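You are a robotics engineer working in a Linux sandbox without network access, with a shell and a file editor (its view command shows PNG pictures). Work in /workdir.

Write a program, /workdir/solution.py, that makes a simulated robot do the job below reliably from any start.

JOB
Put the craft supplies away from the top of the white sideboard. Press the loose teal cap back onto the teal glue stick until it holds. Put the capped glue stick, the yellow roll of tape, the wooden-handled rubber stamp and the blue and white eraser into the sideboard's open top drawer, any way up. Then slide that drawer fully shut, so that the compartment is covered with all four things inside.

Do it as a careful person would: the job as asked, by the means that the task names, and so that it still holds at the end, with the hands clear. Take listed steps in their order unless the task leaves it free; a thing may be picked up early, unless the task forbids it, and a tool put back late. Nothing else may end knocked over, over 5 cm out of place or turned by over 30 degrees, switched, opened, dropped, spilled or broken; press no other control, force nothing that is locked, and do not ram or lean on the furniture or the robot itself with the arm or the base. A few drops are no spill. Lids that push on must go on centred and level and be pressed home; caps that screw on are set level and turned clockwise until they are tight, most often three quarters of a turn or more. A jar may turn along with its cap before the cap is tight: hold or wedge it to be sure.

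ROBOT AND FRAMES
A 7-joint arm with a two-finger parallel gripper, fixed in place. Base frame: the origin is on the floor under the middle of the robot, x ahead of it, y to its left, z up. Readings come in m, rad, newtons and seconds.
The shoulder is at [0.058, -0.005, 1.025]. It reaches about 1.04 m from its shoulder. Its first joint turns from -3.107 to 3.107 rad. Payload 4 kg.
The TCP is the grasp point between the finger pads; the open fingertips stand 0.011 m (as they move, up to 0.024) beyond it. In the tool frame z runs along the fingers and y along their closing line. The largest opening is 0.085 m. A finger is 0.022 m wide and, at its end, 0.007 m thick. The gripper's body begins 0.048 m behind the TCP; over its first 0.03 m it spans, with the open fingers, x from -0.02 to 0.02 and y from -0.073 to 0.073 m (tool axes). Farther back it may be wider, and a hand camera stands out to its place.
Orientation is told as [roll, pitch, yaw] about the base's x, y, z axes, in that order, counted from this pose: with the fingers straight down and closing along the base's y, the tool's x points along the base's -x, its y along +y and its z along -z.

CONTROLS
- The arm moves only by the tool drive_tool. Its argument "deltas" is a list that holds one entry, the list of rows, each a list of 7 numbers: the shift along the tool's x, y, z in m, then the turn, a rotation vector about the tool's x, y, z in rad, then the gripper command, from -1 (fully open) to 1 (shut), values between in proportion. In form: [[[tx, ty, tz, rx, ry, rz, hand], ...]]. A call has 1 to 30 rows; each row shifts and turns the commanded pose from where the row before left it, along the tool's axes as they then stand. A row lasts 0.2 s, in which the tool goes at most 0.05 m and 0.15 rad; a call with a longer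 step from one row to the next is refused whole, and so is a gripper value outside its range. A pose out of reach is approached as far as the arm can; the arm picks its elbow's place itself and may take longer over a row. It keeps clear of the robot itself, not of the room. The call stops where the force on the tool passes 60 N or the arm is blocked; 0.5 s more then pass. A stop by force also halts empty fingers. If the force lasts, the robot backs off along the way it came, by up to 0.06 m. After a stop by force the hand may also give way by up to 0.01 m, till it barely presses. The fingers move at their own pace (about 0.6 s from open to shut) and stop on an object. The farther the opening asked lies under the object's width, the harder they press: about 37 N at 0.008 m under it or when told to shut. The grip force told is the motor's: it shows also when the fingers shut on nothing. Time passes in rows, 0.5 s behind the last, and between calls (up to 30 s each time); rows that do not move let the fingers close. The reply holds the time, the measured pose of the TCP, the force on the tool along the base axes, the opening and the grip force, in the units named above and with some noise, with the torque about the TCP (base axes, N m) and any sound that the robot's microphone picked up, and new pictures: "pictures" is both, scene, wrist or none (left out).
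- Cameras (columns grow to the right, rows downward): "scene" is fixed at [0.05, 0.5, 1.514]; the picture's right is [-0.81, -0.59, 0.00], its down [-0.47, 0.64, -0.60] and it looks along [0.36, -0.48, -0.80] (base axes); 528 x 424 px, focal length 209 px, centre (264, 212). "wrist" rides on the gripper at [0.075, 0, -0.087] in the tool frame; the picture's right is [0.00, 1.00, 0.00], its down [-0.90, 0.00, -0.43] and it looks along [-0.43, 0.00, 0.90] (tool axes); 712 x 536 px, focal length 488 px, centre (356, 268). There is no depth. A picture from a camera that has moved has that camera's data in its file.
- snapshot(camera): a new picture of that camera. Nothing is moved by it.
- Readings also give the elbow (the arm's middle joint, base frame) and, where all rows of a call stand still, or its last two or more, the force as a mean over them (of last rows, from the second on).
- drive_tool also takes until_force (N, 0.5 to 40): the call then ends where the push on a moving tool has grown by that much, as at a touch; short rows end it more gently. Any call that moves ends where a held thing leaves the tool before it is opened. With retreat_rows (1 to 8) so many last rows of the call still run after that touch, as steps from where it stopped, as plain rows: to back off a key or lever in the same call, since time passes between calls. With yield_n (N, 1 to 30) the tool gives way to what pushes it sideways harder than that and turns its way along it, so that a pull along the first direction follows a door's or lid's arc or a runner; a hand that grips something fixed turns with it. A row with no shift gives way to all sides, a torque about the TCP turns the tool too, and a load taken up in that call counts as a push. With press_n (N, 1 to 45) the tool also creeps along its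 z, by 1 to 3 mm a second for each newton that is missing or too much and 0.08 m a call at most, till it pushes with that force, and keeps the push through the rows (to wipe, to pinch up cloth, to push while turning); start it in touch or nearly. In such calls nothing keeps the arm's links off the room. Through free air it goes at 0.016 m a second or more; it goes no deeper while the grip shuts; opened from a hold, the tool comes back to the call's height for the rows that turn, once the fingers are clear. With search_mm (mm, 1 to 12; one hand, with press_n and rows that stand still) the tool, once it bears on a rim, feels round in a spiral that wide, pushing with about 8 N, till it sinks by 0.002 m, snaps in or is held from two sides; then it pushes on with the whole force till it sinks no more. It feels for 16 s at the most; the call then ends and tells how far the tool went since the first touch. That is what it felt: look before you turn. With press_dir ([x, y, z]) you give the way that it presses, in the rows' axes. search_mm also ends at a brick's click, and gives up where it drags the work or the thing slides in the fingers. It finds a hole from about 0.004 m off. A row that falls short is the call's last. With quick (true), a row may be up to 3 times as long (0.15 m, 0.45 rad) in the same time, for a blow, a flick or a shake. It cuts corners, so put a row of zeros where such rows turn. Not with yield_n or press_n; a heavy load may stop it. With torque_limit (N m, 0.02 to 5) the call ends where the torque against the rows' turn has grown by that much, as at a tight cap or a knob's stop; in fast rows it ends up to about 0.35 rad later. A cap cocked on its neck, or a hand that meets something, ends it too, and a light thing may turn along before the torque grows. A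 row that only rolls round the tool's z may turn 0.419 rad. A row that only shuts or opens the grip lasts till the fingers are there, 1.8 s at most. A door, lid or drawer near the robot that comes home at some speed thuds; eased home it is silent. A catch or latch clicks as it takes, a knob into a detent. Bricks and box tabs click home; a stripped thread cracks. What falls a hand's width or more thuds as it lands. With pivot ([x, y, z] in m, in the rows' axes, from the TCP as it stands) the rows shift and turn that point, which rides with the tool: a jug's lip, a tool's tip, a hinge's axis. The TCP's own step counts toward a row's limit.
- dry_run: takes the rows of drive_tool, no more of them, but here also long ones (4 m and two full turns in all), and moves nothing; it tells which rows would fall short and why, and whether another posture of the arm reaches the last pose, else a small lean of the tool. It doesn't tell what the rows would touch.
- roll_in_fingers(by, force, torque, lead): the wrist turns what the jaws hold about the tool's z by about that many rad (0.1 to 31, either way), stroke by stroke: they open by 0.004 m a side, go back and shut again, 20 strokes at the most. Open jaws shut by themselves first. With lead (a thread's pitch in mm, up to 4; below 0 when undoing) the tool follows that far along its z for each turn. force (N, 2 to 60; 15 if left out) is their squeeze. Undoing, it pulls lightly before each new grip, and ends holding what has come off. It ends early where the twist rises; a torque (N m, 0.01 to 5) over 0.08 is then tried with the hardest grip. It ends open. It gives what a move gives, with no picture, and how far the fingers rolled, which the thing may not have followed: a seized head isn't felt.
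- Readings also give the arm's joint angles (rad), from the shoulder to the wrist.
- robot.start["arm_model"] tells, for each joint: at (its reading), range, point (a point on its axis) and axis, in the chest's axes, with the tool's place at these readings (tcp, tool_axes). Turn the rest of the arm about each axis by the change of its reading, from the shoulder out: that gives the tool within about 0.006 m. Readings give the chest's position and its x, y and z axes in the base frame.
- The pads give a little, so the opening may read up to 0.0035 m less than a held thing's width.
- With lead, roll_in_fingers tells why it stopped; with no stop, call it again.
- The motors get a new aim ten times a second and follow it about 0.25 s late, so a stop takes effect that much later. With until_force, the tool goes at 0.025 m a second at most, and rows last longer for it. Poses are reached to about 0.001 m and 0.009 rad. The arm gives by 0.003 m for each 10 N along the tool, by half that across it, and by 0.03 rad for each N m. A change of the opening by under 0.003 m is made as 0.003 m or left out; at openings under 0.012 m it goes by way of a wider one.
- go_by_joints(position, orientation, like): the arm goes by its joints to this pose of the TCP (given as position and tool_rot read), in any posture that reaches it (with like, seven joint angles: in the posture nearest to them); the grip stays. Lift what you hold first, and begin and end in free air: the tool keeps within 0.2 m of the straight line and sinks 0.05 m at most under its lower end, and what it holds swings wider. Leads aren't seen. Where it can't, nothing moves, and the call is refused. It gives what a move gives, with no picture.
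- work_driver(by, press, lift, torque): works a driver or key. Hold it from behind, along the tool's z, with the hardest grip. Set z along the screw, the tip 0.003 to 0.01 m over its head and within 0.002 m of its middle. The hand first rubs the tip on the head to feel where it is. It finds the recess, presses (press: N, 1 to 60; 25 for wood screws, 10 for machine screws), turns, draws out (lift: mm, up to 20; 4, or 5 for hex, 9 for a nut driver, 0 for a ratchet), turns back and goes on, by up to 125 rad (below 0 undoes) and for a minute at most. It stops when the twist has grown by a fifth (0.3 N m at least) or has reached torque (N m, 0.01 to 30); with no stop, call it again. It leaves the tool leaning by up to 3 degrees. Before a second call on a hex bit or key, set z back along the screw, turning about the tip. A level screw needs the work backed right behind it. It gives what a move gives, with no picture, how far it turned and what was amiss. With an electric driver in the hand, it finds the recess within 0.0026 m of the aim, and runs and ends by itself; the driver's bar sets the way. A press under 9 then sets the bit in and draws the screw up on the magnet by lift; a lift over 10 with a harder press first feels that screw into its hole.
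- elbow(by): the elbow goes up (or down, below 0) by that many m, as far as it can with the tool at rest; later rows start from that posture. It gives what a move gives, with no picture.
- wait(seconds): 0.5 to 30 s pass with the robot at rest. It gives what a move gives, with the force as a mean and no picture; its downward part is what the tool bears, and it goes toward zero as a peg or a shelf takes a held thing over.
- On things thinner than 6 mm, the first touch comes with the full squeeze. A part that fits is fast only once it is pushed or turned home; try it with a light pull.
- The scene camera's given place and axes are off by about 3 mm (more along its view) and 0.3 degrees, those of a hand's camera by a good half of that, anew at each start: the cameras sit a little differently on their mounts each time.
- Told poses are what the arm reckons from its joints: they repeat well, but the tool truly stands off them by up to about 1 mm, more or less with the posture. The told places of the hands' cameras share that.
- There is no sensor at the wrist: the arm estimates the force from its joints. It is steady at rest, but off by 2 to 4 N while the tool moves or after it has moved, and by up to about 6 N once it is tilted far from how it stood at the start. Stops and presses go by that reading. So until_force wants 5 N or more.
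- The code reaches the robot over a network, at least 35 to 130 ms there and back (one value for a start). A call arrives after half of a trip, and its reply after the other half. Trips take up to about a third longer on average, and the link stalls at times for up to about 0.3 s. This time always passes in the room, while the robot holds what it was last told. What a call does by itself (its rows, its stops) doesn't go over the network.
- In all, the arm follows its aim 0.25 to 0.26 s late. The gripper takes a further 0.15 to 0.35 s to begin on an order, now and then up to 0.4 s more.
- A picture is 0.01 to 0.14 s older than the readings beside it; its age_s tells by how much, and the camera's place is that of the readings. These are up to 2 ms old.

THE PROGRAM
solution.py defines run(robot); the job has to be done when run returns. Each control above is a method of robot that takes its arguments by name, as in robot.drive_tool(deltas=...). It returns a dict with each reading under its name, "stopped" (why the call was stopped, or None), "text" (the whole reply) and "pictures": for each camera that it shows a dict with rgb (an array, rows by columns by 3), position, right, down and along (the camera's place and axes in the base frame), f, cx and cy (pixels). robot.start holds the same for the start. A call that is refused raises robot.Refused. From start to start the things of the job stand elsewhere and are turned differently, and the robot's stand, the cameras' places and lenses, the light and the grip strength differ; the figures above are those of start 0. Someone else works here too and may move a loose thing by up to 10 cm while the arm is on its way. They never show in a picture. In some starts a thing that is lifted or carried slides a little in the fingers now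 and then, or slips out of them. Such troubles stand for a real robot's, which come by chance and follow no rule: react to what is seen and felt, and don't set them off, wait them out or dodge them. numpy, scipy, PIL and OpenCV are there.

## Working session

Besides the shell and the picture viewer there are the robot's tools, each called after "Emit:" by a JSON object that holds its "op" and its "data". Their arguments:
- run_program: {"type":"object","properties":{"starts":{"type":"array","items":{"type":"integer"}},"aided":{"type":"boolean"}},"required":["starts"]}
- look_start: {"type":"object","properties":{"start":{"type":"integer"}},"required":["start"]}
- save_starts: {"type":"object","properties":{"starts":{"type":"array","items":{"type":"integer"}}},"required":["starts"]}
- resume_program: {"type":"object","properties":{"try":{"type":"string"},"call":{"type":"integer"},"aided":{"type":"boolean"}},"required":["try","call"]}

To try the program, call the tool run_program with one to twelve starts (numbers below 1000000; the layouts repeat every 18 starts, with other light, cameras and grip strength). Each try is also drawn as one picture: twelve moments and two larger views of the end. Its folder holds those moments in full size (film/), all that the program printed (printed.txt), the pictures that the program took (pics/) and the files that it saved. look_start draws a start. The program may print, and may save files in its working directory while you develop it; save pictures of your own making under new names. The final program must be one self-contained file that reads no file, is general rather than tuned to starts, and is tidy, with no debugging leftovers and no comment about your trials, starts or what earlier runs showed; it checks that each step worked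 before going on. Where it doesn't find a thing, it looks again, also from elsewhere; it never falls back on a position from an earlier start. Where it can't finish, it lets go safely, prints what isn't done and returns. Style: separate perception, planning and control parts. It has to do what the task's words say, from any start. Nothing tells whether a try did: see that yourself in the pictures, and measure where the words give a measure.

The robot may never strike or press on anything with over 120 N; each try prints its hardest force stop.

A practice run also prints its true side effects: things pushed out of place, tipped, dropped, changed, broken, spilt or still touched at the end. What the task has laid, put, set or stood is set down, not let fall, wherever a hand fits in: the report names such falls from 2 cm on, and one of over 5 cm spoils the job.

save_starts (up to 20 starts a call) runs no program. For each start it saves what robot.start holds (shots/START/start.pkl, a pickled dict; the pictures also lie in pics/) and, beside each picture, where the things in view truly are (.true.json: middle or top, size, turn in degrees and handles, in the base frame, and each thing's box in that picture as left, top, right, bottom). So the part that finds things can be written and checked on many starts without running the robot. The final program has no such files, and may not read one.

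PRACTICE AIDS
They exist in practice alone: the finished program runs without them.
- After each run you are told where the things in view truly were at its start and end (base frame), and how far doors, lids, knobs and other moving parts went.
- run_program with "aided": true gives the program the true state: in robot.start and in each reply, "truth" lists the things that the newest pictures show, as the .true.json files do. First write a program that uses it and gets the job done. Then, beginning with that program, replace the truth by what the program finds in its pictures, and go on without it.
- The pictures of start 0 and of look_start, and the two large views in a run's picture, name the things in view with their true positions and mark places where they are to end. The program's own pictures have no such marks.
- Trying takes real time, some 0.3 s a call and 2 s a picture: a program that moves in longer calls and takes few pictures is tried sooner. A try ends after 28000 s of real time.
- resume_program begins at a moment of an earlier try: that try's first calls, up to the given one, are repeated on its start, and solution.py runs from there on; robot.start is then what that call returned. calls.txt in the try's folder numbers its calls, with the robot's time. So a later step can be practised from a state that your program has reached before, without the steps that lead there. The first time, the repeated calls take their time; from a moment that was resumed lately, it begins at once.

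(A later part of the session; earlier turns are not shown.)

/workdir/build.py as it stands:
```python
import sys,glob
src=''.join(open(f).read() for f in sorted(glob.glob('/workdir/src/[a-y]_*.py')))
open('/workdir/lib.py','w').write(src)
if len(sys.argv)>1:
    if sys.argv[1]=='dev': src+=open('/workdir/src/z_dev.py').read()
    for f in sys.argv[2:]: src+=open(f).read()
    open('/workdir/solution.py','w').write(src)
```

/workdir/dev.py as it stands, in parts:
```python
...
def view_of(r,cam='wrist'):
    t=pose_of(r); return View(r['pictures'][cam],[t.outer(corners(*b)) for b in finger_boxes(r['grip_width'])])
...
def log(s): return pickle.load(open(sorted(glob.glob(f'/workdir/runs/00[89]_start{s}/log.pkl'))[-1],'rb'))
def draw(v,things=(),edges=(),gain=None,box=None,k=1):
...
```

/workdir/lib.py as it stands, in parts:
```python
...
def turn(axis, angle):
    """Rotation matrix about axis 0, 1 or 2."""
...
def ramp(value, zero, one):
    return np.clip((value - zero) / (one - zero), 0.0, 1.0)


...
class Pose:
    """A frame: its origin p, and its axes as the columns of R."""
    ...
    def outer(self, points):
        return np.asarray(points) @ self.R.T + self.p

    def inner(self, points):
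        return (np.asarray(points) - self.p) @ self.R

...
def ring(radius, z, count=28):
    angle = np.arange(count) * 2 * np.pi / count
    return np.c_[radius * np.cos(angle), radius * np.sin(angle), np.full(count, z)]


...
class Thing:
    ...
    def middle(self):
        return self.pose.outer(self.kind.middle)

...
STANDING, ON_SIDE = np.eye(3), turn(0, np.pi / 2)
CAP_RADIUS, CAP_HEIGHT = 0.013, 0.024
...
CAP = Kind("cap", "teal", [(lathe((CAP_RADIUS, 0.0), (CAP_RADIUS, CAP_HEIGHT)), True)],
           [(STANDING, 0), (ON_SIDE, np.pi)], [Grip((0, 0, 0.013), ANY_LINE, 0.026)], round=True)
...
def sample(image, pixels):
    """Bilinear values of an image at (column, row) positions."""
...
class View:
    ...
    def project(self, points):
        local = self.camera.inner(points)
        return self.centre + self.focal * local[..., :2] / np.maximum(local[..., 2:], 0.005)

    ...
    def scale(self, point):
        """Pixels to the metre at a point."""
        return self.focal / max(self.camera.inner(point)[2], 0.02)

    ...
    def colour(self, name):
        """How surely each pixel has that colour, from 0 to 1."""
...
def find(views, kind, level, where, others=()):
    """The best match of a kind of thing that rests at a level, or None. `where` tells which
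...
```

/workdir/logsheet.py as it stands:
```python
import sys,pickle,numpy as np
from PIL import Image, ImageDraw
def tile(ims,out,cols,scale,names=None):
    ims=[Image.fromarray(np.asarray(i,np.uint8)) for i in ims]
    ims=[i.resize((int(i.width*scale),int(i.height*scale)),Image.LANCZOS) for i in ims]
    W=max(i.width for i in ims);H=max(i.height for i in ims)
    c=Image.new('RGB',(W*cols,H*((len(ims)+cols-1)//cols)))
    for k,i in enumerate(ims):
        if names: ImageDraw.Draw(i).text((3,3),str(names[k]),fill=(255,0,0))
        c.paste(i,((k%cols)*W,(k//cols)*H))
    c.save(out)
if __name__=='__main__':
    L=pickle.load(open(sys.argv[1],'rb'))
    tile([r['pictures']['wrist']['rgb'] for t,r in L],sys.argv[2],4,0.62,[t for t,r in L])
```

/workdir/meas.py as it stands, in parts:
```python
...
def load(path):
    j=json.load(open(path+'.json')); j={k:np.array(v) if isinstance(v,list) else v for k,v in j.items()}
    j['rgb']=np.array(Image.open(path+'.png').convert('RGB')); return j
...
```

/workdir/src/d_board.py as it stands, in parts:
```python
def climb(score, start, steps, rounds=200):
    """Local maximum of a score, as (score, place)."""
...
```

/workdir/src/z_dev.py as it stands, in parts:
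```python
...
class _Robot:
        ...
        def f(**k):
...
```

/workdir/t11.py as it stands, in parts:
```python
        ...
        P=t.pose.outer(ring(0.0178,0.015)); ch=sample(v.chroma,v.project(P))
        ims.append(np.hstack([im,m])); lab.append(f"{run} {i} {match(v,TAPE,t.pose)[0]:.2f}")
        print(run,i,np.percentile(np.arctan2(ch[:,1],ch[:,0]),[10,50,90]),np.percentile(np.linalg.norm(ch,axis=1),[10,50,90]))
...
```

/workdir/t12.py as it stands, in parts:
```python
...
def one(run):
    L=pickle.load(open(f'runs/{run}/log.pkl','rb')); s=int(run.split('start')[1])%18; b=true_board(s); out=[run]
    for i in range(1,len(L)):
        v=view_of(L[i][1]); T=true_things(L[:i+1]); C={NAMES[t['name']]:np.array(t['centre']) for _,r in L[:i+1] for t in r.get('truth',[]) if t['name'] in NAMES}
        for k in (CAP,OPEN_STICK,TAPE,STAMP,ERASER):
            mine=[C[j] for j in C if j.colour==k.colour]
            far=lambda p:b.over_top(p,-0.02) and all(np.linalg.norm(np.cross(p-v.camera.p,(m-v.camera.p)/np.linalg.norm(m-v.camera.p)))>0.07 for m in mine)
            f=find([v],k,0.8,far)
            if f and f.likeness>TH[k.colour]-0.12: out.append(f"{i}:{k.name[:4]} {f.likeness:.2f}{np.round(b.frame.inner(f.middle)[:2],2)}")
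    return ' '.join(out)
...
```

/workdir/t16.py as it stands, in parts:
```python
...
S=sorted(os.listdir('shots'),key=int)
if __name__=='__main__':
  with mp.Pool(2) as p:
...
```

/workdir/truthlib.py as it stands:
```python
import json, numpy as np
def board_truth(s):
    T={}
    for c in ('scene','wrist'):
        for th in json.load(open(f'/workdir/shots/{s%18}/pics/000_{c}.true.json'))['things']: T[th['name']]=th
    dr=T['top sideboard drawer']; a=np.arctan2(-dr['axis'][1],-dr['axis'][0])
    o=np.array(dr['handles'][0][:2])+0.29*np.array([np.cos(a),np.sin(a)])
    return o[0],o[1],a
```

```bash
cd /workdir && cat src/i_job.py; cat x_flip.py
```

```text
# ======================================================================================
# The job
# ======================================================================================

class Missing(Trouble):
    """A thing is nowhere to be seen."""


class Job:
    TRIES = 8

    def __init__(self, robot):
        self.arm = Arm(robot)
        self.reach = self.arm.reach
        self.board, self.clutter = None, {}
        self.things = {}                        # where each kind was last seen or put
        self.held, self.held_width = None, 0.0  # what is in the fingers, in the tool frame
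        self.placed = set()                     # the kinds that were set down in the drawer
        self.capped = self.shut = False

    # ---- Looking ---------------------------------------------------------------------

    @property
    def kinds(self):
        return ([STICK] if self.capped else [CAP, OPEN_STICK]) + [TAPE, STAMP, ERASER]

    @property
    def loose_kinds(self):
        return [kind for kind in self.kinds if not (self.held and self.held.kind is kind)]

    @property
    def surroundings(self):
        return Surroundings(self.board, list(self.clutter.values()), list(self.things.values()))

    def in_drawer(self, kind):
        return kind in self.things and self.board.level(self.things[kind]) < self.board.TOP

    def in_hand(self, tool):
        """The held thing as it is with the tool at that pose."""
        return Thing(self.held.kind, tool @ self.held.pose)

    def viewpoint(self, x, y, z, distance, pitch):
        target = self.board.frame.outer([x, y, z])
        return viewpoint(target, self.board.heading, distance, pitch, self.arm.mount, self.reach)

    def look_from(self, pose):
        self.move(*self.route(pose), pictures="wrist")
        return self.arm.view(held=self.held)

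    def find_sideboard(self):
        """Guesses its place from all pictures so far and checks the guess from above the drawer."""
        arm = self.arm
        views = [arm.scene_view(), arm.view()]
        for aside in (0, 0, 0.7, -0.7, 0, 1.4, -1.4, 0):
            self.board = guess_sideboard(views)[0]
            pose = lookout(self.viewpoint(-0.1, 0, 0.75, 0.5, 0.55), aside, self.reach)
            with contextlib.suppress(Stopped):
                if not arm.swing_to(pose):
                    arm.go(pose)
            views.append(arm.look())
            self.board, plainness = max((fit_sideboard(views[2:], guess) for guess in guess_sideboard(views)[:3]),
                                        key=lambda fit: fit[1])
            if plainness > 0.35:
                return views[-1]
        raise Missing("the sideboard and its open drawer were not found")

    def survey(self, shift=0.0, drawer_view=None):
        """Looks over the whole top, and finds what is on it."""
        self.arm.asked = self.arm.asked if self.held else WIDE_OPEN
        sides = np.array([0.15, -0.08, -0.31]) + shift
        if self.board.frame.inner(self.arm.pose.p)[1] < sides[1]:
            sides = sides[::-1]
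        views = [self.look_from(self.viewpoint(0.13, y, self.board.TOP, 0.43, 0.75 - 2 * abs(shift))) for y in sides]
        if drawer_view:
            views.append(drawer_view)
            self.board = fit_sideboard(views, self.board)[0]
            self.clutter["drawer"] = Clutter.in_drawer(views, self.board)
        wanted = [kind for kind in self.loose_kinds if not self.in_drawer(kind)]
        found = find_all(views, wanted, self.board.TOP, lambda point: self.board.over_top(point, -0.02))
        self.things = {kind: thing for kind, thing in self.things.items() if self.in_drawer(kind)}
        self.things.update({thing.kind: thing for thing in found})
        self.clutter["top"] = Clutter.on_top(views, self.board, found)

    def inspect_drawer(self, shift=0.0):
        """Looks into the drawer and notes which of the supplies are in it."""
        board = self.board
        self.arm.asked = self.arm.asked if self.held else WIDE_OPEN
        views = [self.look_from(self.viewpoint(x, y + shift, board.FLOOR, 0.46, pitch))
                 for x, y, pitch in ((-0.1, 0.07, 0.45), (-0.06, -0.07, 0.6))]
        for view in views:
            view.cover(board.frame.outer(corners((0, -0.4, board.TOP), (0.3, 0.4, board.TOP))))
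        wanted = [kind for kind in self.loose_kinds if self.in_drawer(kind) or kind not in self.things]
        found = find_all(views, wanted, board.FLOOR, board.over_drawer)
        self.things = {kind: thing for kind, thing in self.things.items() if kind not in wanted}
        self.things.update({thing.kind: thing for thing in found})

    def locate(self, *kinds):
        """The place of the first known kind. What is missing is sought on the top and in the drawer."""
        looks = [(self.survey, 0.0), (self.inspect_drawer, 0.0), (self.survey, 0.12), (self.survey, -0.1),
                 (self.inspect_drawer, 0.07), (self.inspect_drawer, -0.07)]
        if not self.board.over_top(self.arm.pose.p):
            looks[:2] = looks[1::-1]
        while not any(kind in self.things for kind in kinds):
            if not looks:
                raise Missing(f"the {kinds[0].name} was not found")
            look, shift = looks.pop(0)
            look(shift)
        return next(self.things[kind] for kind in kinds if kind in self.things)

    def refresh(self, view, wanted):
        """Finds again in a close view what lies nearby, since things may have been moved.
        Gives the wanted kind, if the view shows it."""
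        for kind in sorted(self.things, key=lambda other: other is not wanted):
            old = self.things[kind]
            if kind is wanted or np.linalg.norm(old.middle - view.camera.p) < 0.35:
                new = find([view], kind, self.board.level(old), lambda point: np.linalg.norm(point - old.middle) < 0.13,
                           [thing for thing in self.things.values() if thing is not old])
                if new and (kind is wanted or new.likeness > 0.62 and np.linalg.norm(new.middle - old.middle) > 0.01):
                    self.things[kind] = new
                elif kind is wanted:
                    del self.things[kind]
        return self.things.get(wanted)

    # ---- Moving things ---------------------------------------------------------------

    def route(self, goal):
        points = hand_points(max(self.arm.width, self.arm.asked), self.held)
        return plan_route(self.arm.aim, goal, points, self.reach, self.surroundings, bool(self.held))[1:]

    def move(self, *stops, pictures="none"):
        try:
            self.arm.go(*stops, step=Arm.CAREFUL if self.held else Arm.FAST, pictures=pictures)
        finally:
            self.check_hold()

    def travel(self, goal):
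        self.move(*self.route(goal))

    def check_hold(self):
        if self.held and ("left the tool" in (self.arm.reading["stopped"] or "") or self.arm.width < 0.5 * self.held_width):
            name, self.held = self.held.kind.name, None
            raise Trouble(f"the {name} slipped out of the fingers")

    def choose_grasp(self, thing, purpose):
        for grasp in plan_grasps(thing, self.reach, self.surroundings, purpose):
            if self.arm.can_do(self.route(grasp.hover) + [grasp.pose]):
                return grasp
        del self.things[thing.kind]
        raise Trouble(f"the {thing.kind.name} is out of reach")

    def pick(self, kind, purpose=lambda pose: 0.0):
        """Takes a thing, after a close look at it. The fingers end shut on it, at its place."""
        arm, thing = self.arm, self.locate(kind)
        arm.raise_elbow()
        grasp = self.choose_grasp(thing, purpose)
        for _ in range(4):
            arm.asked = grasp.opening if self.in_drawer(kind) or grasp.crowding > 2.0 else WIDE_OPEN
            before, thing = thing, self.refresh(self.look_from(grasp.hover), kind)
            if not thing:
                raise Trouble(f"the {kind.name} is not where it was")
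            grasp = self.choose_grasp(thing, lambda pose: purpose(pose) + 0.3 * np.linalg.norm(pose.R - arm.aim.R))
            if np.linalg.norm(thing.middle - before.middle) < 0.012:
                break
        arm.asked = grasp.opening
        self.travel(grasp.hover)
        del self.things[kind]
        halfway = grasp.pose.shifted(0.5 * (grasp.hover.p - grasp.pose.p))
        arm.go(halfway, step=Arm.CAREFUL, pictures="wrist")
        overlap, share = match(arm.view(), kind, thing.pose)
        if share > 0.3 and overlap < 0.25:
            raise Trouble(f"the {kind.name} has been moved")
        if arm.feel(grasp.pose.p - halfway.p, 8) and not arm.near(grasp.pose, 0.004, 0.05):
            raise Trouble(f"the fingers met something on their way to the {kind.name}")
        arm.set_fingers(0.0)
        if not -0.007 < arm.width - grasp.width < 0.004:
            raise Trouble(f"the fingers did not close on the {kind.name} as they should")
        in_hand = arm.pose.inverse() @ thing.pose
        off_middle = (arm.pose.inner(thing.middle) - grasp.pose.inner(thing.middle))[1]
        self.held, self.held_width = Thing(kind, in_hand.shifted([0, -off_middle, 0])), arm.width

    def set_down(self, spots, tilts=(0.0,), purpose=lambda pose: 0.0):
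        """Lowers the held thing onto the best of the spots until it rests, and lets go."""
        arm = self.arm
        poses = plan_set_downs(self.held, self.held_width, arm.aim, spots, self.reach, self.surroundings, tilts, purpose)
        pose = next((p for p in poses if arm.can_do(self.route(p))), None)
        if not pose:
            raise Trouble(f"there is no room to put the {self.held.kind.name} down")
        self.travel(pose.shifted(0.03 * UP))
        self.lower(pose.p[2])
        self.let_go()

    def lower(self, height):
        """Goes down until the held thing rests, which it should with the TCP at that height."""
        arm = self.arm
        for _ in range(4):
            before = arm.pose.p[2]
            arm.feel(UP * (height - 0.012 - before), 6)
            self.check_hold()
            if arm.pose.p[2] < height + 0.004 or before - arm.pose.p[2] < 0.002:
                return

    def let_go(self):
        """Opens the fingers and rises into free air."""
        arm = self.arm
        if self.held:
            self.things[self.held.kind] = self.in_hand(arm.pose)
        self.held, arm.aim = None, arm.pose
        arm.set_fingers(min(arm.width + 0.02, WIDE_OPEN))
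        arm.shift(0.04 * UP)
        arm.go(arm.aim.shifted(max(self.board.TOP + 0.11 - arm.aim.p[2], 0.03) * UP))
        arm.raise_elbow()

    def stow(self, kind):
        """Sets a thing down in the drawer. One that has fallen into it is laid anew, if the hand fits in."""
        if not self.held:
            thing = self.locate(kind)
            if self.in_drawer(kind):
                grasps = [] if kind in self.placed else plan_grasps(thing, self.reach, self.surroundings)
                self.placed.add(kind)
                if not grasps or grasps[0].crowding > 2.0:
                    return
            self.pick(kind)
        flat = np.ptp(self.in_hand(self.arm.pose).pose.outer(kind.points)[:, 2]) < 0.03
        self.set_down(drawer_spots(self.board, self.arm.pose.p), (0.0, -0.15, -0.3) if flat else (0.0,))
        self.placed.add(kind)

    # ---- The cap ---------------------------------------------------------------------

    def stand_up(self, kind):
        """Gets a round thing upright on the top, by quarter turns about the fingers' closing line.
        Where the hand cannot turn it, it is first laid down at a better place."""
        for _ in range(7):
            if self.locate(kind).upright and not self.in_drawer(kind):
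                return
            self.pick(kind, lambda pose: 0.0 if righting_tilts(self.things[kind], pose) else 4.0)
            tilts = righting_tilts(self.in_hand(self.arm.pose), self.arm.pose)
            spots = top_spots(self.board, self.arm.pose.p)
            self.set_down(spots, tilts + [0.0], lambda pose: lying_cost(self.in_hand(pose), self.reach))
        raise Trouble(f"the {kind.name} would not stand up")

    def cap_stick(self):
        if self.held:
            self.set_down(top_spots(self.board, self.arm.pose.p))
        stick = self.locate(OPEN_STICK)
        self.pick(CAP, lambda pose: capping_cost(pose, stick, self.reach))
        taken = self.held.pose
        for allowance, trust in ((0.0, 1.0), (-0.7, 0.5), (0.7, 0.0)):
            tool, rim = self.measure_fit(taken, trust)
            foot = self.held.pose.p
            if self.arm.thread(plan_hooking(tool, foot, rim, allowance), foot) and self.press_cap(rim):
                return
            self.check_hold()
            self.arm.shift(0.03 * UP)
        raise Trouble("the cap did not go onto the stick")

    def measure_fit(self, taken, trust):
        """Measures the stick, and the cap between the pads, in two close views. Goes to just over the stick.
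        Gives the tool axes that hold the cap level and the middle of the neck's rim."""
        arm = self.arm
        for _ in range(3):
            stick = self.locate(OPEN_STICK)
            pairs = plan_stick_views(stick, self.held, self.held_width, arm.pose, self.reach, self.surroundings)
            if not pairs:
                raise Trouble("the stick is out of reach")
            views = [(self.look_from(pose), arm.view(covered=False)) for pose in pairs[0]]
            rim = neck_rim([view for view, _ in views], stick.pose)
            if rim is not None:
                break
            del self.things[OPEN_STICK]
        else:
            raise Trouble("the stick's neck could not be measured")
        stick.pose = Pose(np.array([*rim[:2], stick.pose.p[2]]), np.eye(3))
        cap = fit_held_cap([view for _, view in views], arm.mount, self.held.pose)
        change = self.held.pose.inverse() @ cap
        if np.hypot(*change.p[:2]) > 0.005 or abs(change.p[2]) > 0.008 or change.R[2, 2] < np.cos(0.12):
            raise Trouble("the cap has shifted in the fingers")
        self.held.pose = cap = settle_depth(cap, taken, arm.mount, rim[2] - stick.foot - NECK_TOP, trust)
        tool = level_tool(cap, attitude_angles(arm.aim.R)[0])
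        over = Pose(rim + 0.02 * UP - tool @ cap.p, tool)
        self.move(Pose(np.array([*arm.aim.p[:2], over.p[2]]), tool), over)
        return tool, rim

    def press_cap(self, rim):
        """Presses the seated cap home, harder each time. Tells whether it went; then the hand holds the stick."""
        arm = self.arm
        for force in (18, 26, 34):
            met = arm.feel(-(0.007 + force * Arm.GIVE) * UP, force)
            self.check_hold()
            snapped, tool = "snap" in arm.heard, arm.pose
            home = met and abs(tool.outer(self.held.pose.p)[2] - rim[2] + NECK_TOP - CAP_HOME) < 0.002
            if snapped or home and force == 34:
                self.held, self.capped = Thing(STICK, tool.inverse() @ self.things.pop(OPEN_STICK).pose), True
                arm.shift(0.015 * UP)
                return True
            if not met:
                break
            arm.shift(0.003 * UP)
        return False

    # ---- The drawer ------------------------------------------------------------------

    def check_drawer(self):
        """Looks that all four things are in the drawer, and fetches what turns out not to be."""
        self.inspect_drawer()
        for kind in self.placed - set(self.things):
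            with contextlib.suppress(Missing):
                self.persist(self.stow, kind)

    def shut_drawer(self):
        arm, board, inward = self.arm, self.board, self.board.frame.R[:, 0]
        arm.asked = 0.0
        arm.raise_elbow()
        way = next((w for w in plan_pushes(board, self.reach) if arm.can_do(self.route(w[0]) + w[1:])), None)
        if not way:
            raise Trouble("the drawer's front is out of reach")
        self.travel(way[0])
        why = arm.drive(self.reach.through(way[:-1], Arm.SLOW))
        for force in () if why else (15, 25):
            met = arm.feel(way[-1].p - arm.aim.p + (0.01 + force * Arm.GIVE) * inward, force)
            left = (way[-1].p - arm.pose.p) @ inward
            self.shut = met and left < (0.015 if "click" in arm.heard else 0.008 if force == 25 else -np.inf)
            if self.shut:
                break
            arm.shift(-0.005 * inward)
        arm.shift(-0.05 * inward)
        if not self.shut:
            raise Trouble("the drawer did not go home")
        arm.drive(self.reach.between(arm.aim, arm.aim.shifted(0.15 * UP), Arm.CAREFUL))

    # ---- All of it -------------------------------------------------------------------

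    def persist(self, step, *arguments):
        """Does a step, and after any trouble clears the hand and does it again."""
        for tries_left in reversed(range(self.TRIES)):
            try:
                return step(*arguments)
            except Trouble as trouble:
                if isinstance(trouble, Missing) or not tries_left:
                    raise
                print(f"Trying again: {trouble}.")
                with contextlib.suppress(Trouble):
                    self.arm.raise_elbow() if self.held else self.let_go()

    def give_up(self):
        """Sets down what is held, wherever the hand is, and moves the hand clear."""
        arm, board = self.arm, self.board
        if self.held:
            with contextlib.suppress(Trouble):
                self.set_down(top_spots(board, arm.pose.p) if board.over_top(arm.pose.p) else drawer_spots(board, arm.pose.p))
        with contextlib.suppress(Trouble):
            if self.held:
                self.lower(board.FLOOR)
            self.let_go()

    def undone(self):
        steps = [] if self.capped else ["the cap is not on the glue stick"]
        steps += [f"the {kind.name} is not in the drawer" for kind in (STICK, TAPE, STAMP, ERASER) if kind not in self.placed]
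        return steps + ([] if self.shut else ["the drawer is not shut"])

    def run(self):
        try:
            self.persist(self.survey, 0.0, self.find_sideboard())
            self.persist(self.cap_stick)
            for kind in self.kinds:
                with contextlib.suppress(Missing):
                    self.persist(self.stow, kind)
            self.persist(self.check_drawer)
            self.persist(self.shut_drawer)
        except Trouble as trouble:
            print(f"Giving up: {trouble}.")
            if self.things or self.held:
                self.give_up()
        print("Not done: " + "; ".join(self.undone()) + "." if self.undone() else "All done.")


def run(robot):
    Job(robot).run()

_POSES=[]
def _truth(self):
    t=_STATE['glue stick cap']; return t
def _refresh(self,view,wanted):
    t=self.things[wanted]; c=np.array(_truth(self)['centre']); a=t.pose.R[:,2]
    a=np.sign(a[2])*UP if abs(a[2])>.7 else np.array([*a[:2],0])/np.hypot(*a[:2])
    R=Rotation.align_vectors([a],[UP])[0].as_matrix()
    self.things[wanted]=Thing(CAP,Pose(np.array([*c[:2],.8+(.012 if abs(a[2])>.7 else .013)])-.012*a,R)); return self.things[wanted]
Job.refresh=_refresh
_rt=righting_tilts
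def _views(self,tag):
    t=self.things[CAP]; arm=self.arm; arm.asked=WIDE_OPEN
    for sw,pitch,d in ((0,.75,.43),(0,.35,.23),(0,.95,.23),(1.2,.9,.23),(-1.2,.9,.23),(0.5,.6,.3)):
        R=attitude(self.reach.bearing(t.middle)+sw,pitch); pose=Pose(t.middle-R@(arm.mount.R[:,2]*d+arm.mount.p),R)
        if self.reach.strain(pose)<9:
            v=self.look_from(pose); t=_refresh(self,v,CAP); _POSES.append((len(_LOG)-1,t.pose.p,t.pose.R)); _say('note',tag,len(_LOG)-1,_truth(self)['tilt'],t.pose.R[:,2])
def _cap(self):
    global righting_tilts
    _views(self,'up')
    def flipped(th): return Thing(CAP,th.pose@Pose(np.array([0,0,CAP_HEIGHT]),turn(0,np.pi)))
    for n in range(5):
        if self.things[CAP].pose.R[2,2]<-.7: break
        self.pick(CAP, lambda pose: 0.0 if _rt(flipped(self.things[CAP]), pose) else 4.0)
        tilts = _rt(flipped(self.in_hand(self.arm.pose)), self.arm.pose); _say('note tilts',tilts)
        self.set_down(top_spots(self.board, self.arm.pose.p), tilts + [0.0], lambda pose: lying_cost(flipped(self.in_hand(pose)), self.reach))
        _views(self,'step%d'%n)
    _pickle.dump(_POSES,open('poses.pkl','wb'))
    raise SystemExit
Job.cap_stick=_cap
_run2=run
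def run(robot):
    try: _run2(robot)
    except SystemExit: pass
```

```bash
cd /workdir && python build.py && cat > t17.py <<'E'
from dev import *
L=pickle.load(open('runs/024_start9/log.pkl','rb')); P=pickle.load(open('runs/024_start9/poses.pkl','rb'))
ims=[];lab=[]
for i,p,R in P:
    v=view_of(L[i][1]); t=Thing(CAP,Pose(p,R)); c=v.project(t.middle).astype(int); h=int(0.028*v.scale(t.middle))
    im=draw(v,box=(c[0]-h,c[1]-h,c[0]+h,c[1]+h),k=1); ims.append(cv2.resize(im,(270,270),interpolation=cv2.INTER_CUBIC)); 
    s=v.camera.p-t.middle; s/=np.linalg.norm(s)
    lab.append(f'{i} cos{s@R[:,2]:.2f}')
tile(ims,'v/a.png',6,1,lab)
E
python t17.py
```

```text
(no output)
```

View /workdir/v/a.png

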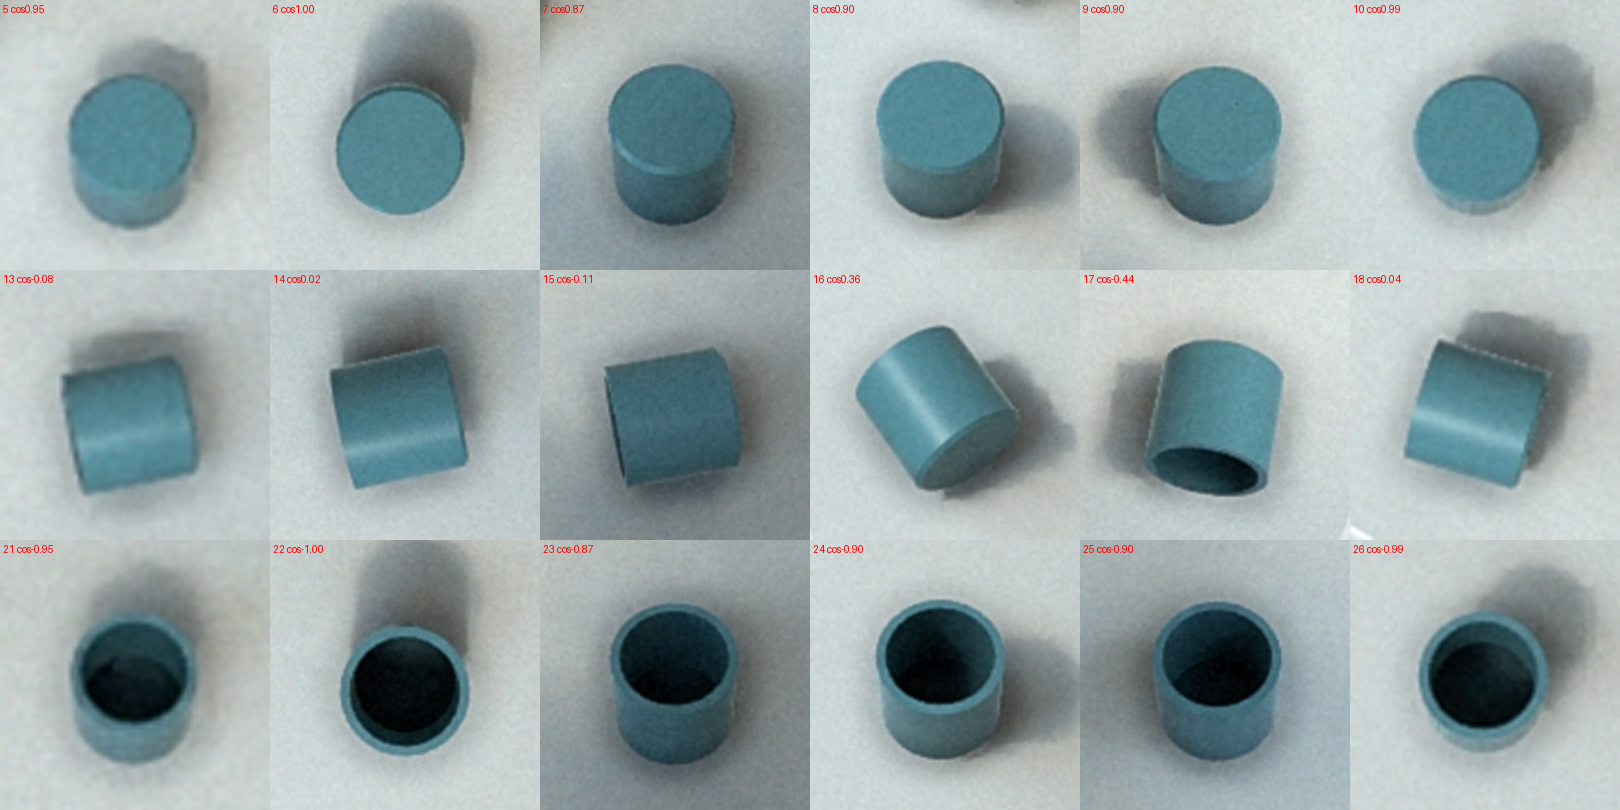

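```bash
cd /workdir && cat x_drop.py && cat > t18.py <<'E'
from dev import *
ims=[];lab=[]
def add(v,c,tag):
    px=v.project(c).astype(int); h=int(0.028*v.scale(c))
    im=draw(v,box=(px[0]-h,px[1]-h,px[0]+h,px[1]+h),k=1); ims.append(cv2.resize(im,(200,200),interpolation=cv2.INTER_CUBIC)); lab.append(tag)
    m=np.pad(v.colour('teal'),400)[px[1]-h+400:px[1]+h+400,px[0]-h+400:px[0]+h+400]
    ims.append(cv2.resize(np.repeat((m*255).astype(np.uint8)[...,None],3,2),(200,200))); lab.append('')
L=pickle.load(open('runs/024_start9/log.pkl','rb')); P=pickle.load(open('runs/024_start9/poses.pkl','rb'))
for i,p,R in P:
    if i in (13,16,17,21,22,23,25): add(view_of(L[i][1]),Thing(CAP,Pose(p,R)).middle,str(i))
for run,idx in (('022_start7',(19,21,22)),('022_start8',(15,17,18))):
    L=pickle.load(open(f'runs/{run}/log.pkl','rb'))
    for i in idx:
        t=[t for t in L[i][1]['truth'] if t['name']=='glue stick cap']
        if t: add(view_of(L[i][1]),np.array(t[0]['centre']),f'{run} {i}'); print(t[0])
tile(ims,'v/a.png',8,1,lab)
E
python t18.py
```

```text
def _seat(self,tool,foot,rim):
    arm=self.arm; ey=tool[:,1]; ex=np.cross(UP,ey); E=np.array([ex,ey,UP]); foot0=foot.copy()
    rel=lambda: np.round(E@(arm.pose.outer(foot)-rim)*1e3,1)
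    at=lambda z,off: Pose(rim+off+z*1e-3*UP-tool@foot,tool)
    def cap():
        t=[t for t in arm.reading['truth'] if t['name']=='glue stick cap'][0]; return t['centre'][2],t['tilt']
    for e in [(0,0),(1.3,0),(-1.3,0),(0,1.3),(0,-1.3),(.7,.7),(-.7,-.7),(1,-1),(-1,1)]:
        off=(e[0]*ex+e[1]*ey)*1e-3
        self.travel(at(24,off))
        arm.drive([at(18,off),at(14,off),at(11,off)],2)
        bias=arm.pose.outer(foot)-at(11,off).outer(foot); bias[2]=0; off=off-bias
        arm.drive([at(z,off) for z in (10,8,6,4,2,1)],1); a=rel(); out=[]
        for k in range(4):
            arm.set_fingers(self.held_width+0.006,'wrist'); z,tilt=cap(); out.append((z,tilt))
            if z<0.882: break
            arm.set_fingers(0.0)
        else:
            _say('drop',e,a,out,'OUT'); 
            arm.drive([at(z,off) for z in (2,6,10,16,24)],0)
            new=self.measure_stick(tool)
            if new is None: break
            rim=new; continue
        dz=-8.2
        arm.drive([at(z,-bias) for z in (-3,-6,dz)],2); arm.set_fingers(0.0,'wrist'); b=rel()
        pose=arm.pose; view=View(arm.reading['pictures']['wrist'])
        level=rim[2]+dz*1e-3
        fit,sc=fit_rims(view,CAP_RIMS,Pose(np.array([*rim[:2],level]),np.eye(3)),0.004)
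        seen=E@(fit.p-rim)*1e3
        foot=pose.inner(rim+dz*1e-3*UP)
        arm.drive([arm.aim.shifted(z*1e-3*UP) for z in (2,5,9,14,20,26,32)],0)
        self.check_hold()
        new=self.measure_stick(tool)
        _say('drop',e,a,out,'IN regrip',b,'seen',np.round(seen[:2],2),round(sc,2),'moved',None if new is None else np.round(E@(new-rim)*1e3,1))
        if new is None: break
        rim=new
    raise SystemExit
Job.seat_cap=_seat
_run2=run
def run(robot):
    try: _run2(robot)
    except SystemExit: pass
{'name': 'glue stick cap', 'centre': [0.357, 0.278, 0.588], 'size': [0.026, 0.026, 0.024], 'yaw': 14.0, 'tilt': 90, 'foot_top_z': [0.57, 0.606]}
{'name': 'glue stick cap', 'centre': [0.357, 0.278, 0.588], 'size': [0.026, 0.026, 0.024], 'yaw': 14.0, 'tilt': 90, 'foot_top_z': [0.57, 0.606]}
{'name': 'glue stick cap', 'centre': [0.357, 0.278, 0.588], 'size': [0.026, 0.026, 0.024], 'yaw': 14.0, 'tilt': 90, 'foot_top_z': [0.57, 0.606]}
{'name': 'glue stick cap', 'centre': [0.557, 0.231, 0.588], 'size': [0.026, 0.026, 0.024], 'yaw': 33.0, 'tilt': 89, 'foot_top_z': [0.575, 0.601]}
{'name': 'glue stick cap', 'centre': [0.557, 0.231, 0.588], 'size': [0.026, 0.026, 0.024], 'yaw': 33.0, 'tilt': 89, 'foot_top_z': [0.575, 0.601]}
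{'name': 'glue stick cap', 'centre': [0.557, 0.231, 0.588], 'size': [0.026, 0.026, 0.024], 'yaw': 33.0, 'tilt': 89, 'foot_top_z': [0.575, 0.601]}
```

View /workdir/v/a.png

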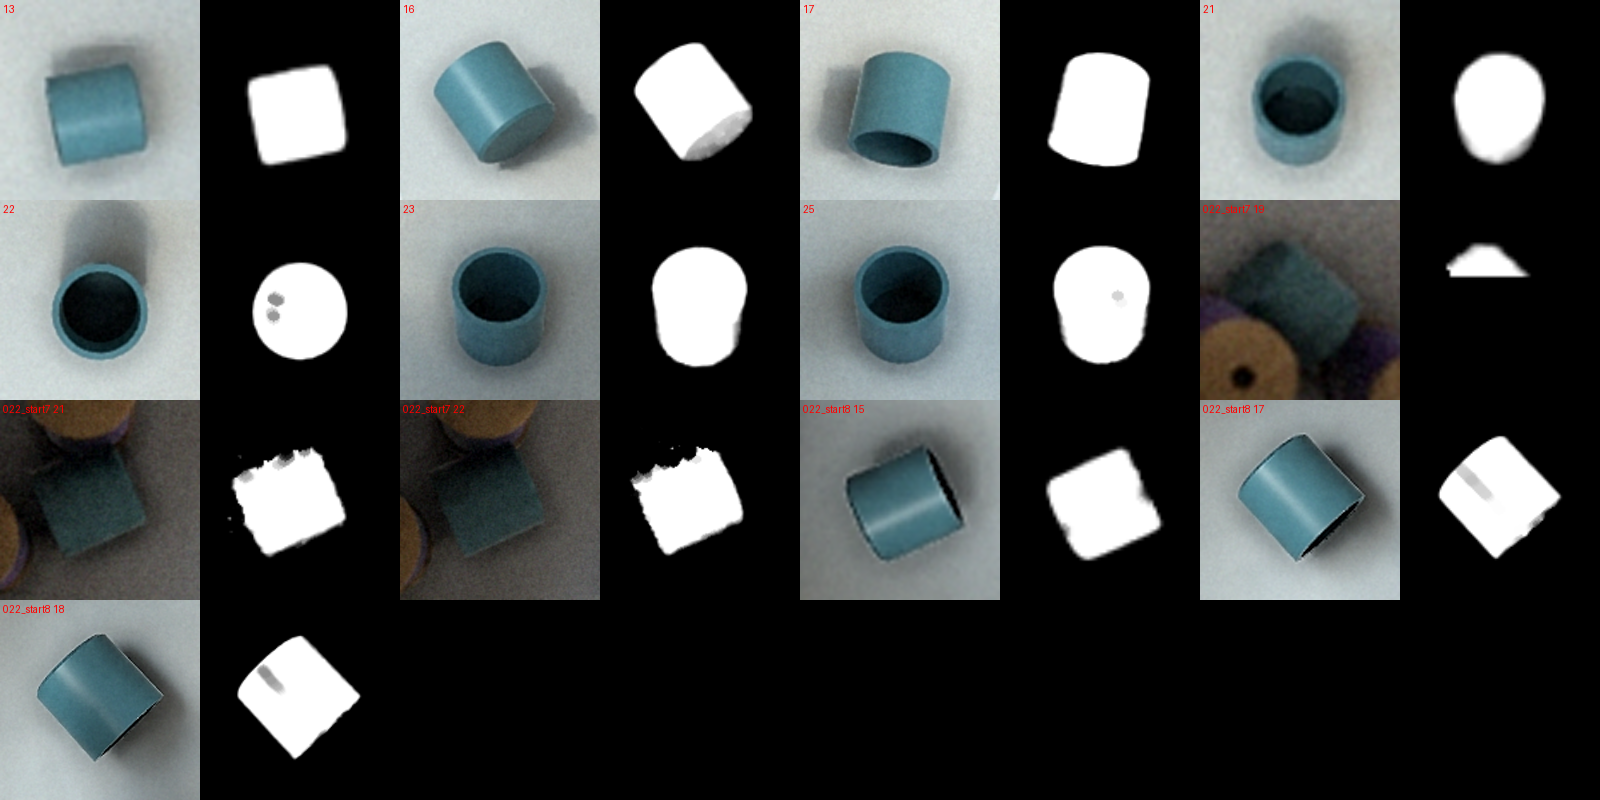

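```bash
cd /workdir && grep -n "def climb" -A12 src/d_board.py; grep -n "def mean_sharpness" -A8 src/d_board.py; cat > t19.py <<'E'
from dev import *
def outline(view, points, count=48):
    """Pixels along the outline of a convex body, and the outward normals there."""
    hull = cv2.convexHull(view.project(points).astype(np.float32))[:, 0]
    hull = np.vstack([hull, hull[:1]])
    run = np.r_[0, np.cumsum(np.linalg.norm(np.diff(hull, axis=0), axis=1))]
    pixels = np.column_stack([np.interp(np.arange(count) * run[-1] / count, run, side) for side in hull.T])
    normals = (np.roll(pixels, -1, 0) - np.roll(pixels, 1, 0))[:, ::-1] * [1, -1]
    return pixels, normals / (np.linalg.norm(normals, axis=1, keepdims=True) + 1e-9)
END_DISC=np.vstack([ring(0.004,0,6),ring(0.0085,0,14)])
def cap_score(views, pose):
    total=weight=0
    for view in views:
        pixels,normals=outline(view,pose.outer(CAP.points))
        seen=sample(view.clear,pixels)>0.99
        scale=view.scale(pose.p)
        if seen.mean()<0.4: continue
        step=normals*max(0.0008*scale,1.3)
        c=(sample(view.chroma[...,0],pixels+step)-sample(view.chroma[...,0],pixels-step))[seen]
        l=np.log((sample(view.light,pixels+step)+.05)/(sample(view.light,pixels-step)+.05))[seen]
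        c=c+WL*l
        s=np.mean(c/(np.abs(c)+0.25))
        eye=pose.inner(view.camera.p)-CAP.middle; facing=eye[2]/np.linalg.norm(eye)
        disc=view.project(pose.outer(END_DISC+[0,0,CAP_HEIGHT*(facing>0)]))
        wall=np.percentile(sample(view.light,pixels-1.5*step)[seen],60)
        dark=ramp(sample(view.light,disc)/wall,0.72,0.5)
        s-=0.4*abs(facing)*np.mean(np.abs(dark-(facing<0)))
        total+=s*scale*seen.mean(); weight+=scale*seen.mean()
    return total/max(weight,1e-9)
WL=0.3
ST=[np.eye(3),turn(0,np.pi)]+[turn(2,a)@ON_SIDE for a in np.arange(0,2*np.pi-.01,np.pi/6)]
def stance(views,cap,level):
    fits=[]
    eye=min(views,key=lambda v:np.linalg.norm(v.camera.p-cap.middle)).camera.p
    for R in ST:
        lying=abs(R[2,2])<.5
        h=level+(CAP_RADIUS if lying else CAP_HEIGHT/2)
        def pose(by,R=R,h=h):
            A=turn(2,by[2])@R if len(by)>2 else R
            return Pose(np.array([*(cap.middle[:2]+by[:2]),h])-A@CAP.middle,A)
        n=3 if lying else 2
        s,by=climb(lambda by:cap_score(views,pose(by)),np.zeros(n),np.array([.0012,.0012,.15])[:n])
        fits.append((s,pose(by)))
    return fits
def report(tag,v,level,truth,c):
    t=find([v],CAP,level,lambda p:np.linalg.norm(p-c)<.05)
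    if not t: print(tag,'none'); return
    t0=time.time(); f=stance([v],t,level); b=max(f,key=lambda x:x[0]); a=b[1].R[:,2]
    lie=max(f[2:],key=lambda x:x[0]); al=lie[1].R[:,2]
    cross=max([x[0] for x in f[2:] if abs(x[1].R[:,2]@al)<.7],default=0); opp=max([x[0] for x in f[2:] if x[1].R[:,2]@al<-.7],default=0)
    print(tag,f'L{t.likeness:.2f} sc{v.scale(c):.0f} up {f[0][0]:.2f} inv {f[1][0]:.2f} lie {lie[0]:.2f} cross {cross:.2f} opp {opp:.2f}',np.round(a,2),'dot' ,np.round(a@truth,2) if truth is not None else None,np.round((b[1].outer(CAP.middle)-c)*1e3,1),f'{time.time()-t0:.1f}s')
if __name__=='__main__':
  L=pickle.load(open('runs/024_start9/log.pkl','rb')); P=pickle.load(open('runs/024_start9/poses.pkl','rb'))
  for i,p,R in P: report(str(i),view_of(L[i][1]),.8,R[:,2],Thing(CAP,Pose(p,R)).middle)
  for run,idx in (('022_start7',(19,21,22)),('022_start8',(15,17,18))):
    L=pickle.load(open(f'runs/{run}/log.pkl','rb'))
    for i in idx:
        t=[t for t in L[i][1]['truth'] if t['name']=='glue stick cap']
        report(f'{run} {i}',view_of(L[i][1]),.576,None,np.array(t[0]['centre']))
E
python t19.py
```

```text
3:def climb(score, start, steps, rounds=200):
4-    """Local maximum of a score, as (score, place)."""
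5-    start = np.asarray(start, float)
6-    found = minimize(lambda x: -score(start + x * steps), np.zeros(len(start)), method="Nelder-Mead",
7-                     options={"initial_simplex": np.vstack([np.zeros(len(start)), np.eye(len(start))]),
8-                              "xatol": 0.03, "fatol": 1.0, "maxfev": rounds})
9-    return -found.fun, start + found.x * steps
10-
11-
12-def rays_hit_box(origins, rays, low, high):
13-    near, far = (np.float32(low) - origins) / rays, (np.float32(high) - origins) / rays
14-    return np.maximum(np.minimum(near, far).max(1), 0) < np.maximum(near, far).min(1)
15-
58:def mean_sharpness(views, edge, pose, blur):
59-    sharp, seen = np.hstack([view.sharpness(edge, pose, blur) for view in views])
60-    return float(sharp.sum() / (seen.sum() + 0.1 * len(edge[0])))
61-
62-
63-def front_edge_score(views, board, blur):
64-    return mean_sharpness(views, line((0, -0.6, board.TOP), (0, 0.6, board.TOP), 80), board.frame, blur)
65-
66-
5 L0.79 sc1135 up 0.48 inv 0.09 lie 0.37 cross 0.36 opp 0.25 [0. 0. 1.] dot 1.0 [-3.2  0.7  0. ] 0.3s
6 L0.88 sc2134 up 0.47 inv 0.10 lie 0.34 cross 0.30 opp 0.33 [0. 0. 1.] dot 1.0 [-1.8  0.7  0. ] 0.2s
7 L0.85 sc2128 up 0.43 inv 0.11 lie 0.31 cross 0.30 opp 0.22 [0. 0. 1.] dot 1.0 [-2.3  0.4  0. ] 0.3s
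8 L0.79 sc2125 up 0.42 inv 0.08 lie 0.32 cross 0.29 opp 0.25 [0. 0. 1.] dot 1.0 [-1.5 -1.1  0. ] 0.3s
9 L0.83 sc2133 up 0.41 inv 0.07 lie 0.33 cross 0.29 opp 0.20 [0. 0. 1.] dot 1.0 [-1.   1.9  0. ] 0.3s
10 L0.84 sc1630 up 0.44 inv 0.06 lie 0.32 cross 0.31 opp 0.30 [0. 0. 1.] dot 1.0 [-2.4 -0.2  0. ] 0.3s
13 L0.79 sc1128 up 0.40 inv 0.02 lie 0.50 cross 0.43 opp 0.48 [-0.22  0.98  0.  ] dot -1.0 [-2.9  1.5  0. ] 0.3s
14 L0.84 sc2132 up 0.31 inv -0.03 lie 0.48 cross 0.42 opp 0.47 [ 0.24 -0.97  0.  ] dot 1.0 [-2.3  1.1  0. ] 0.3s
15 L0.82 sc2126 up 0.34 inv 0.00 lie 0.46 cross 0.34 opp 0.43 [-0.2   0.98  0.  ] dot -1.0 [-2.3  1.4  0. ] 0.3s
16 L0.76 sc2128 up 0.27 inv -0.07 lie 0.40 cross 0.29 opp 0.35 [ 0.26 -0.97  0.  ] dot 1.0 [-1.7 -0.1  0. ] 0.3s
17 L0.87 sc2126 up 0.45 inv 0.11 lie 0.43 cross 0.39 opp 0.25 [0. 0. 1.] dot 0.0 [-0.5  2.3 -1. ] 0.3s
18 L0.83 sc1630 up 0.32 inv -0.05 lie 0.43 cross 0.38 opp 0.41 [ 0.23 -0.97  0.  ] dot 1.0 [-2.7  0.7  0. ] 0.3s
21 L0.80 sc1122 up 0.09 inv 0.47 lie 0.41 cross 0.37 opp 0.41 [ 0. -0. -1.] dot 1.0 [-2.5  0.7  0. ] 0.3s
22 L0.88 sc2131 up 0.11 inv 0.53 lie 0.34 cross 0.33 opp 0.34 [ 0. -0. -1.] dot 1.0 [-1.8  0.6  0. ] 0.2s
23 L0.88 sc2121 up 0.11 inv 0.48 lie 0.35 cross 0.34 opp 0.22 [ 0. -0. -1.] dot 1.0 [-1.7  0.6  0. ] 0.3s
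24 L0.83 sc2128 up 0.07 inv 0.46 lie 0.35 cross 0.34 opp 0.24 [ 0. -0. -1.] dot 1.0 [-1.3 -0.8  0. ] 0.3s
25 L0.90 sc2124 up 0.10 inv 0.48 lie 0.36 cross 0.33 opp 0.20 [ 0. -0. -1.] dot 1.0 [-0.4  1.3  0. ] 0.3s
26 L0.85 sc1629 up 0.05 inv 0.44 lie 0.32 cross 0.30 opp 0.31 [ 0. -0. -1.] dot 1.0 [-1.7  0.2  0. ] 0.3s
022_start7 19 none
022_start7 21 L0.82 sc2095 up 0.17 inv -0.06 lie 0.32 cross 0.31 opp 0.27 [0.96 0.28 0.  ] dot None [ 0.1 -3.2  1. ] 0.3s
022_start7 22 L0.81 sc2692 up 0.17 inv -0.01 lie 0.38 cross 0.36 opp 0.38 [ 0.21 -0.98  0.  ] dot None [-0.2 -3.5  1. ] 0.2s
022_start8 15 L0.80 sc1086 up 0.41 inv 0.03 lie 0.53 cross 0.49 opp 0.51 [-0.55  0.84  0.  ] dot None [ 0.3 -0.4  1. ] 0.2s
022_start8 17 L0.83 sc2105 up 0.32 inv -0.03 lie 0.52 cross 0.44 opp 0.47 [-0.54  0.84  0.  ] dot None [-0.5  0.9  1. ] 0.3s
022_start8 18 L0.83 sc2710 up 0.35 inv -0.02 lie 0.52 cross 0.45 opp 0.48 [-0.52  0.85  0.  ] dot None [-0.5  1.   1. ] 0.3s
```

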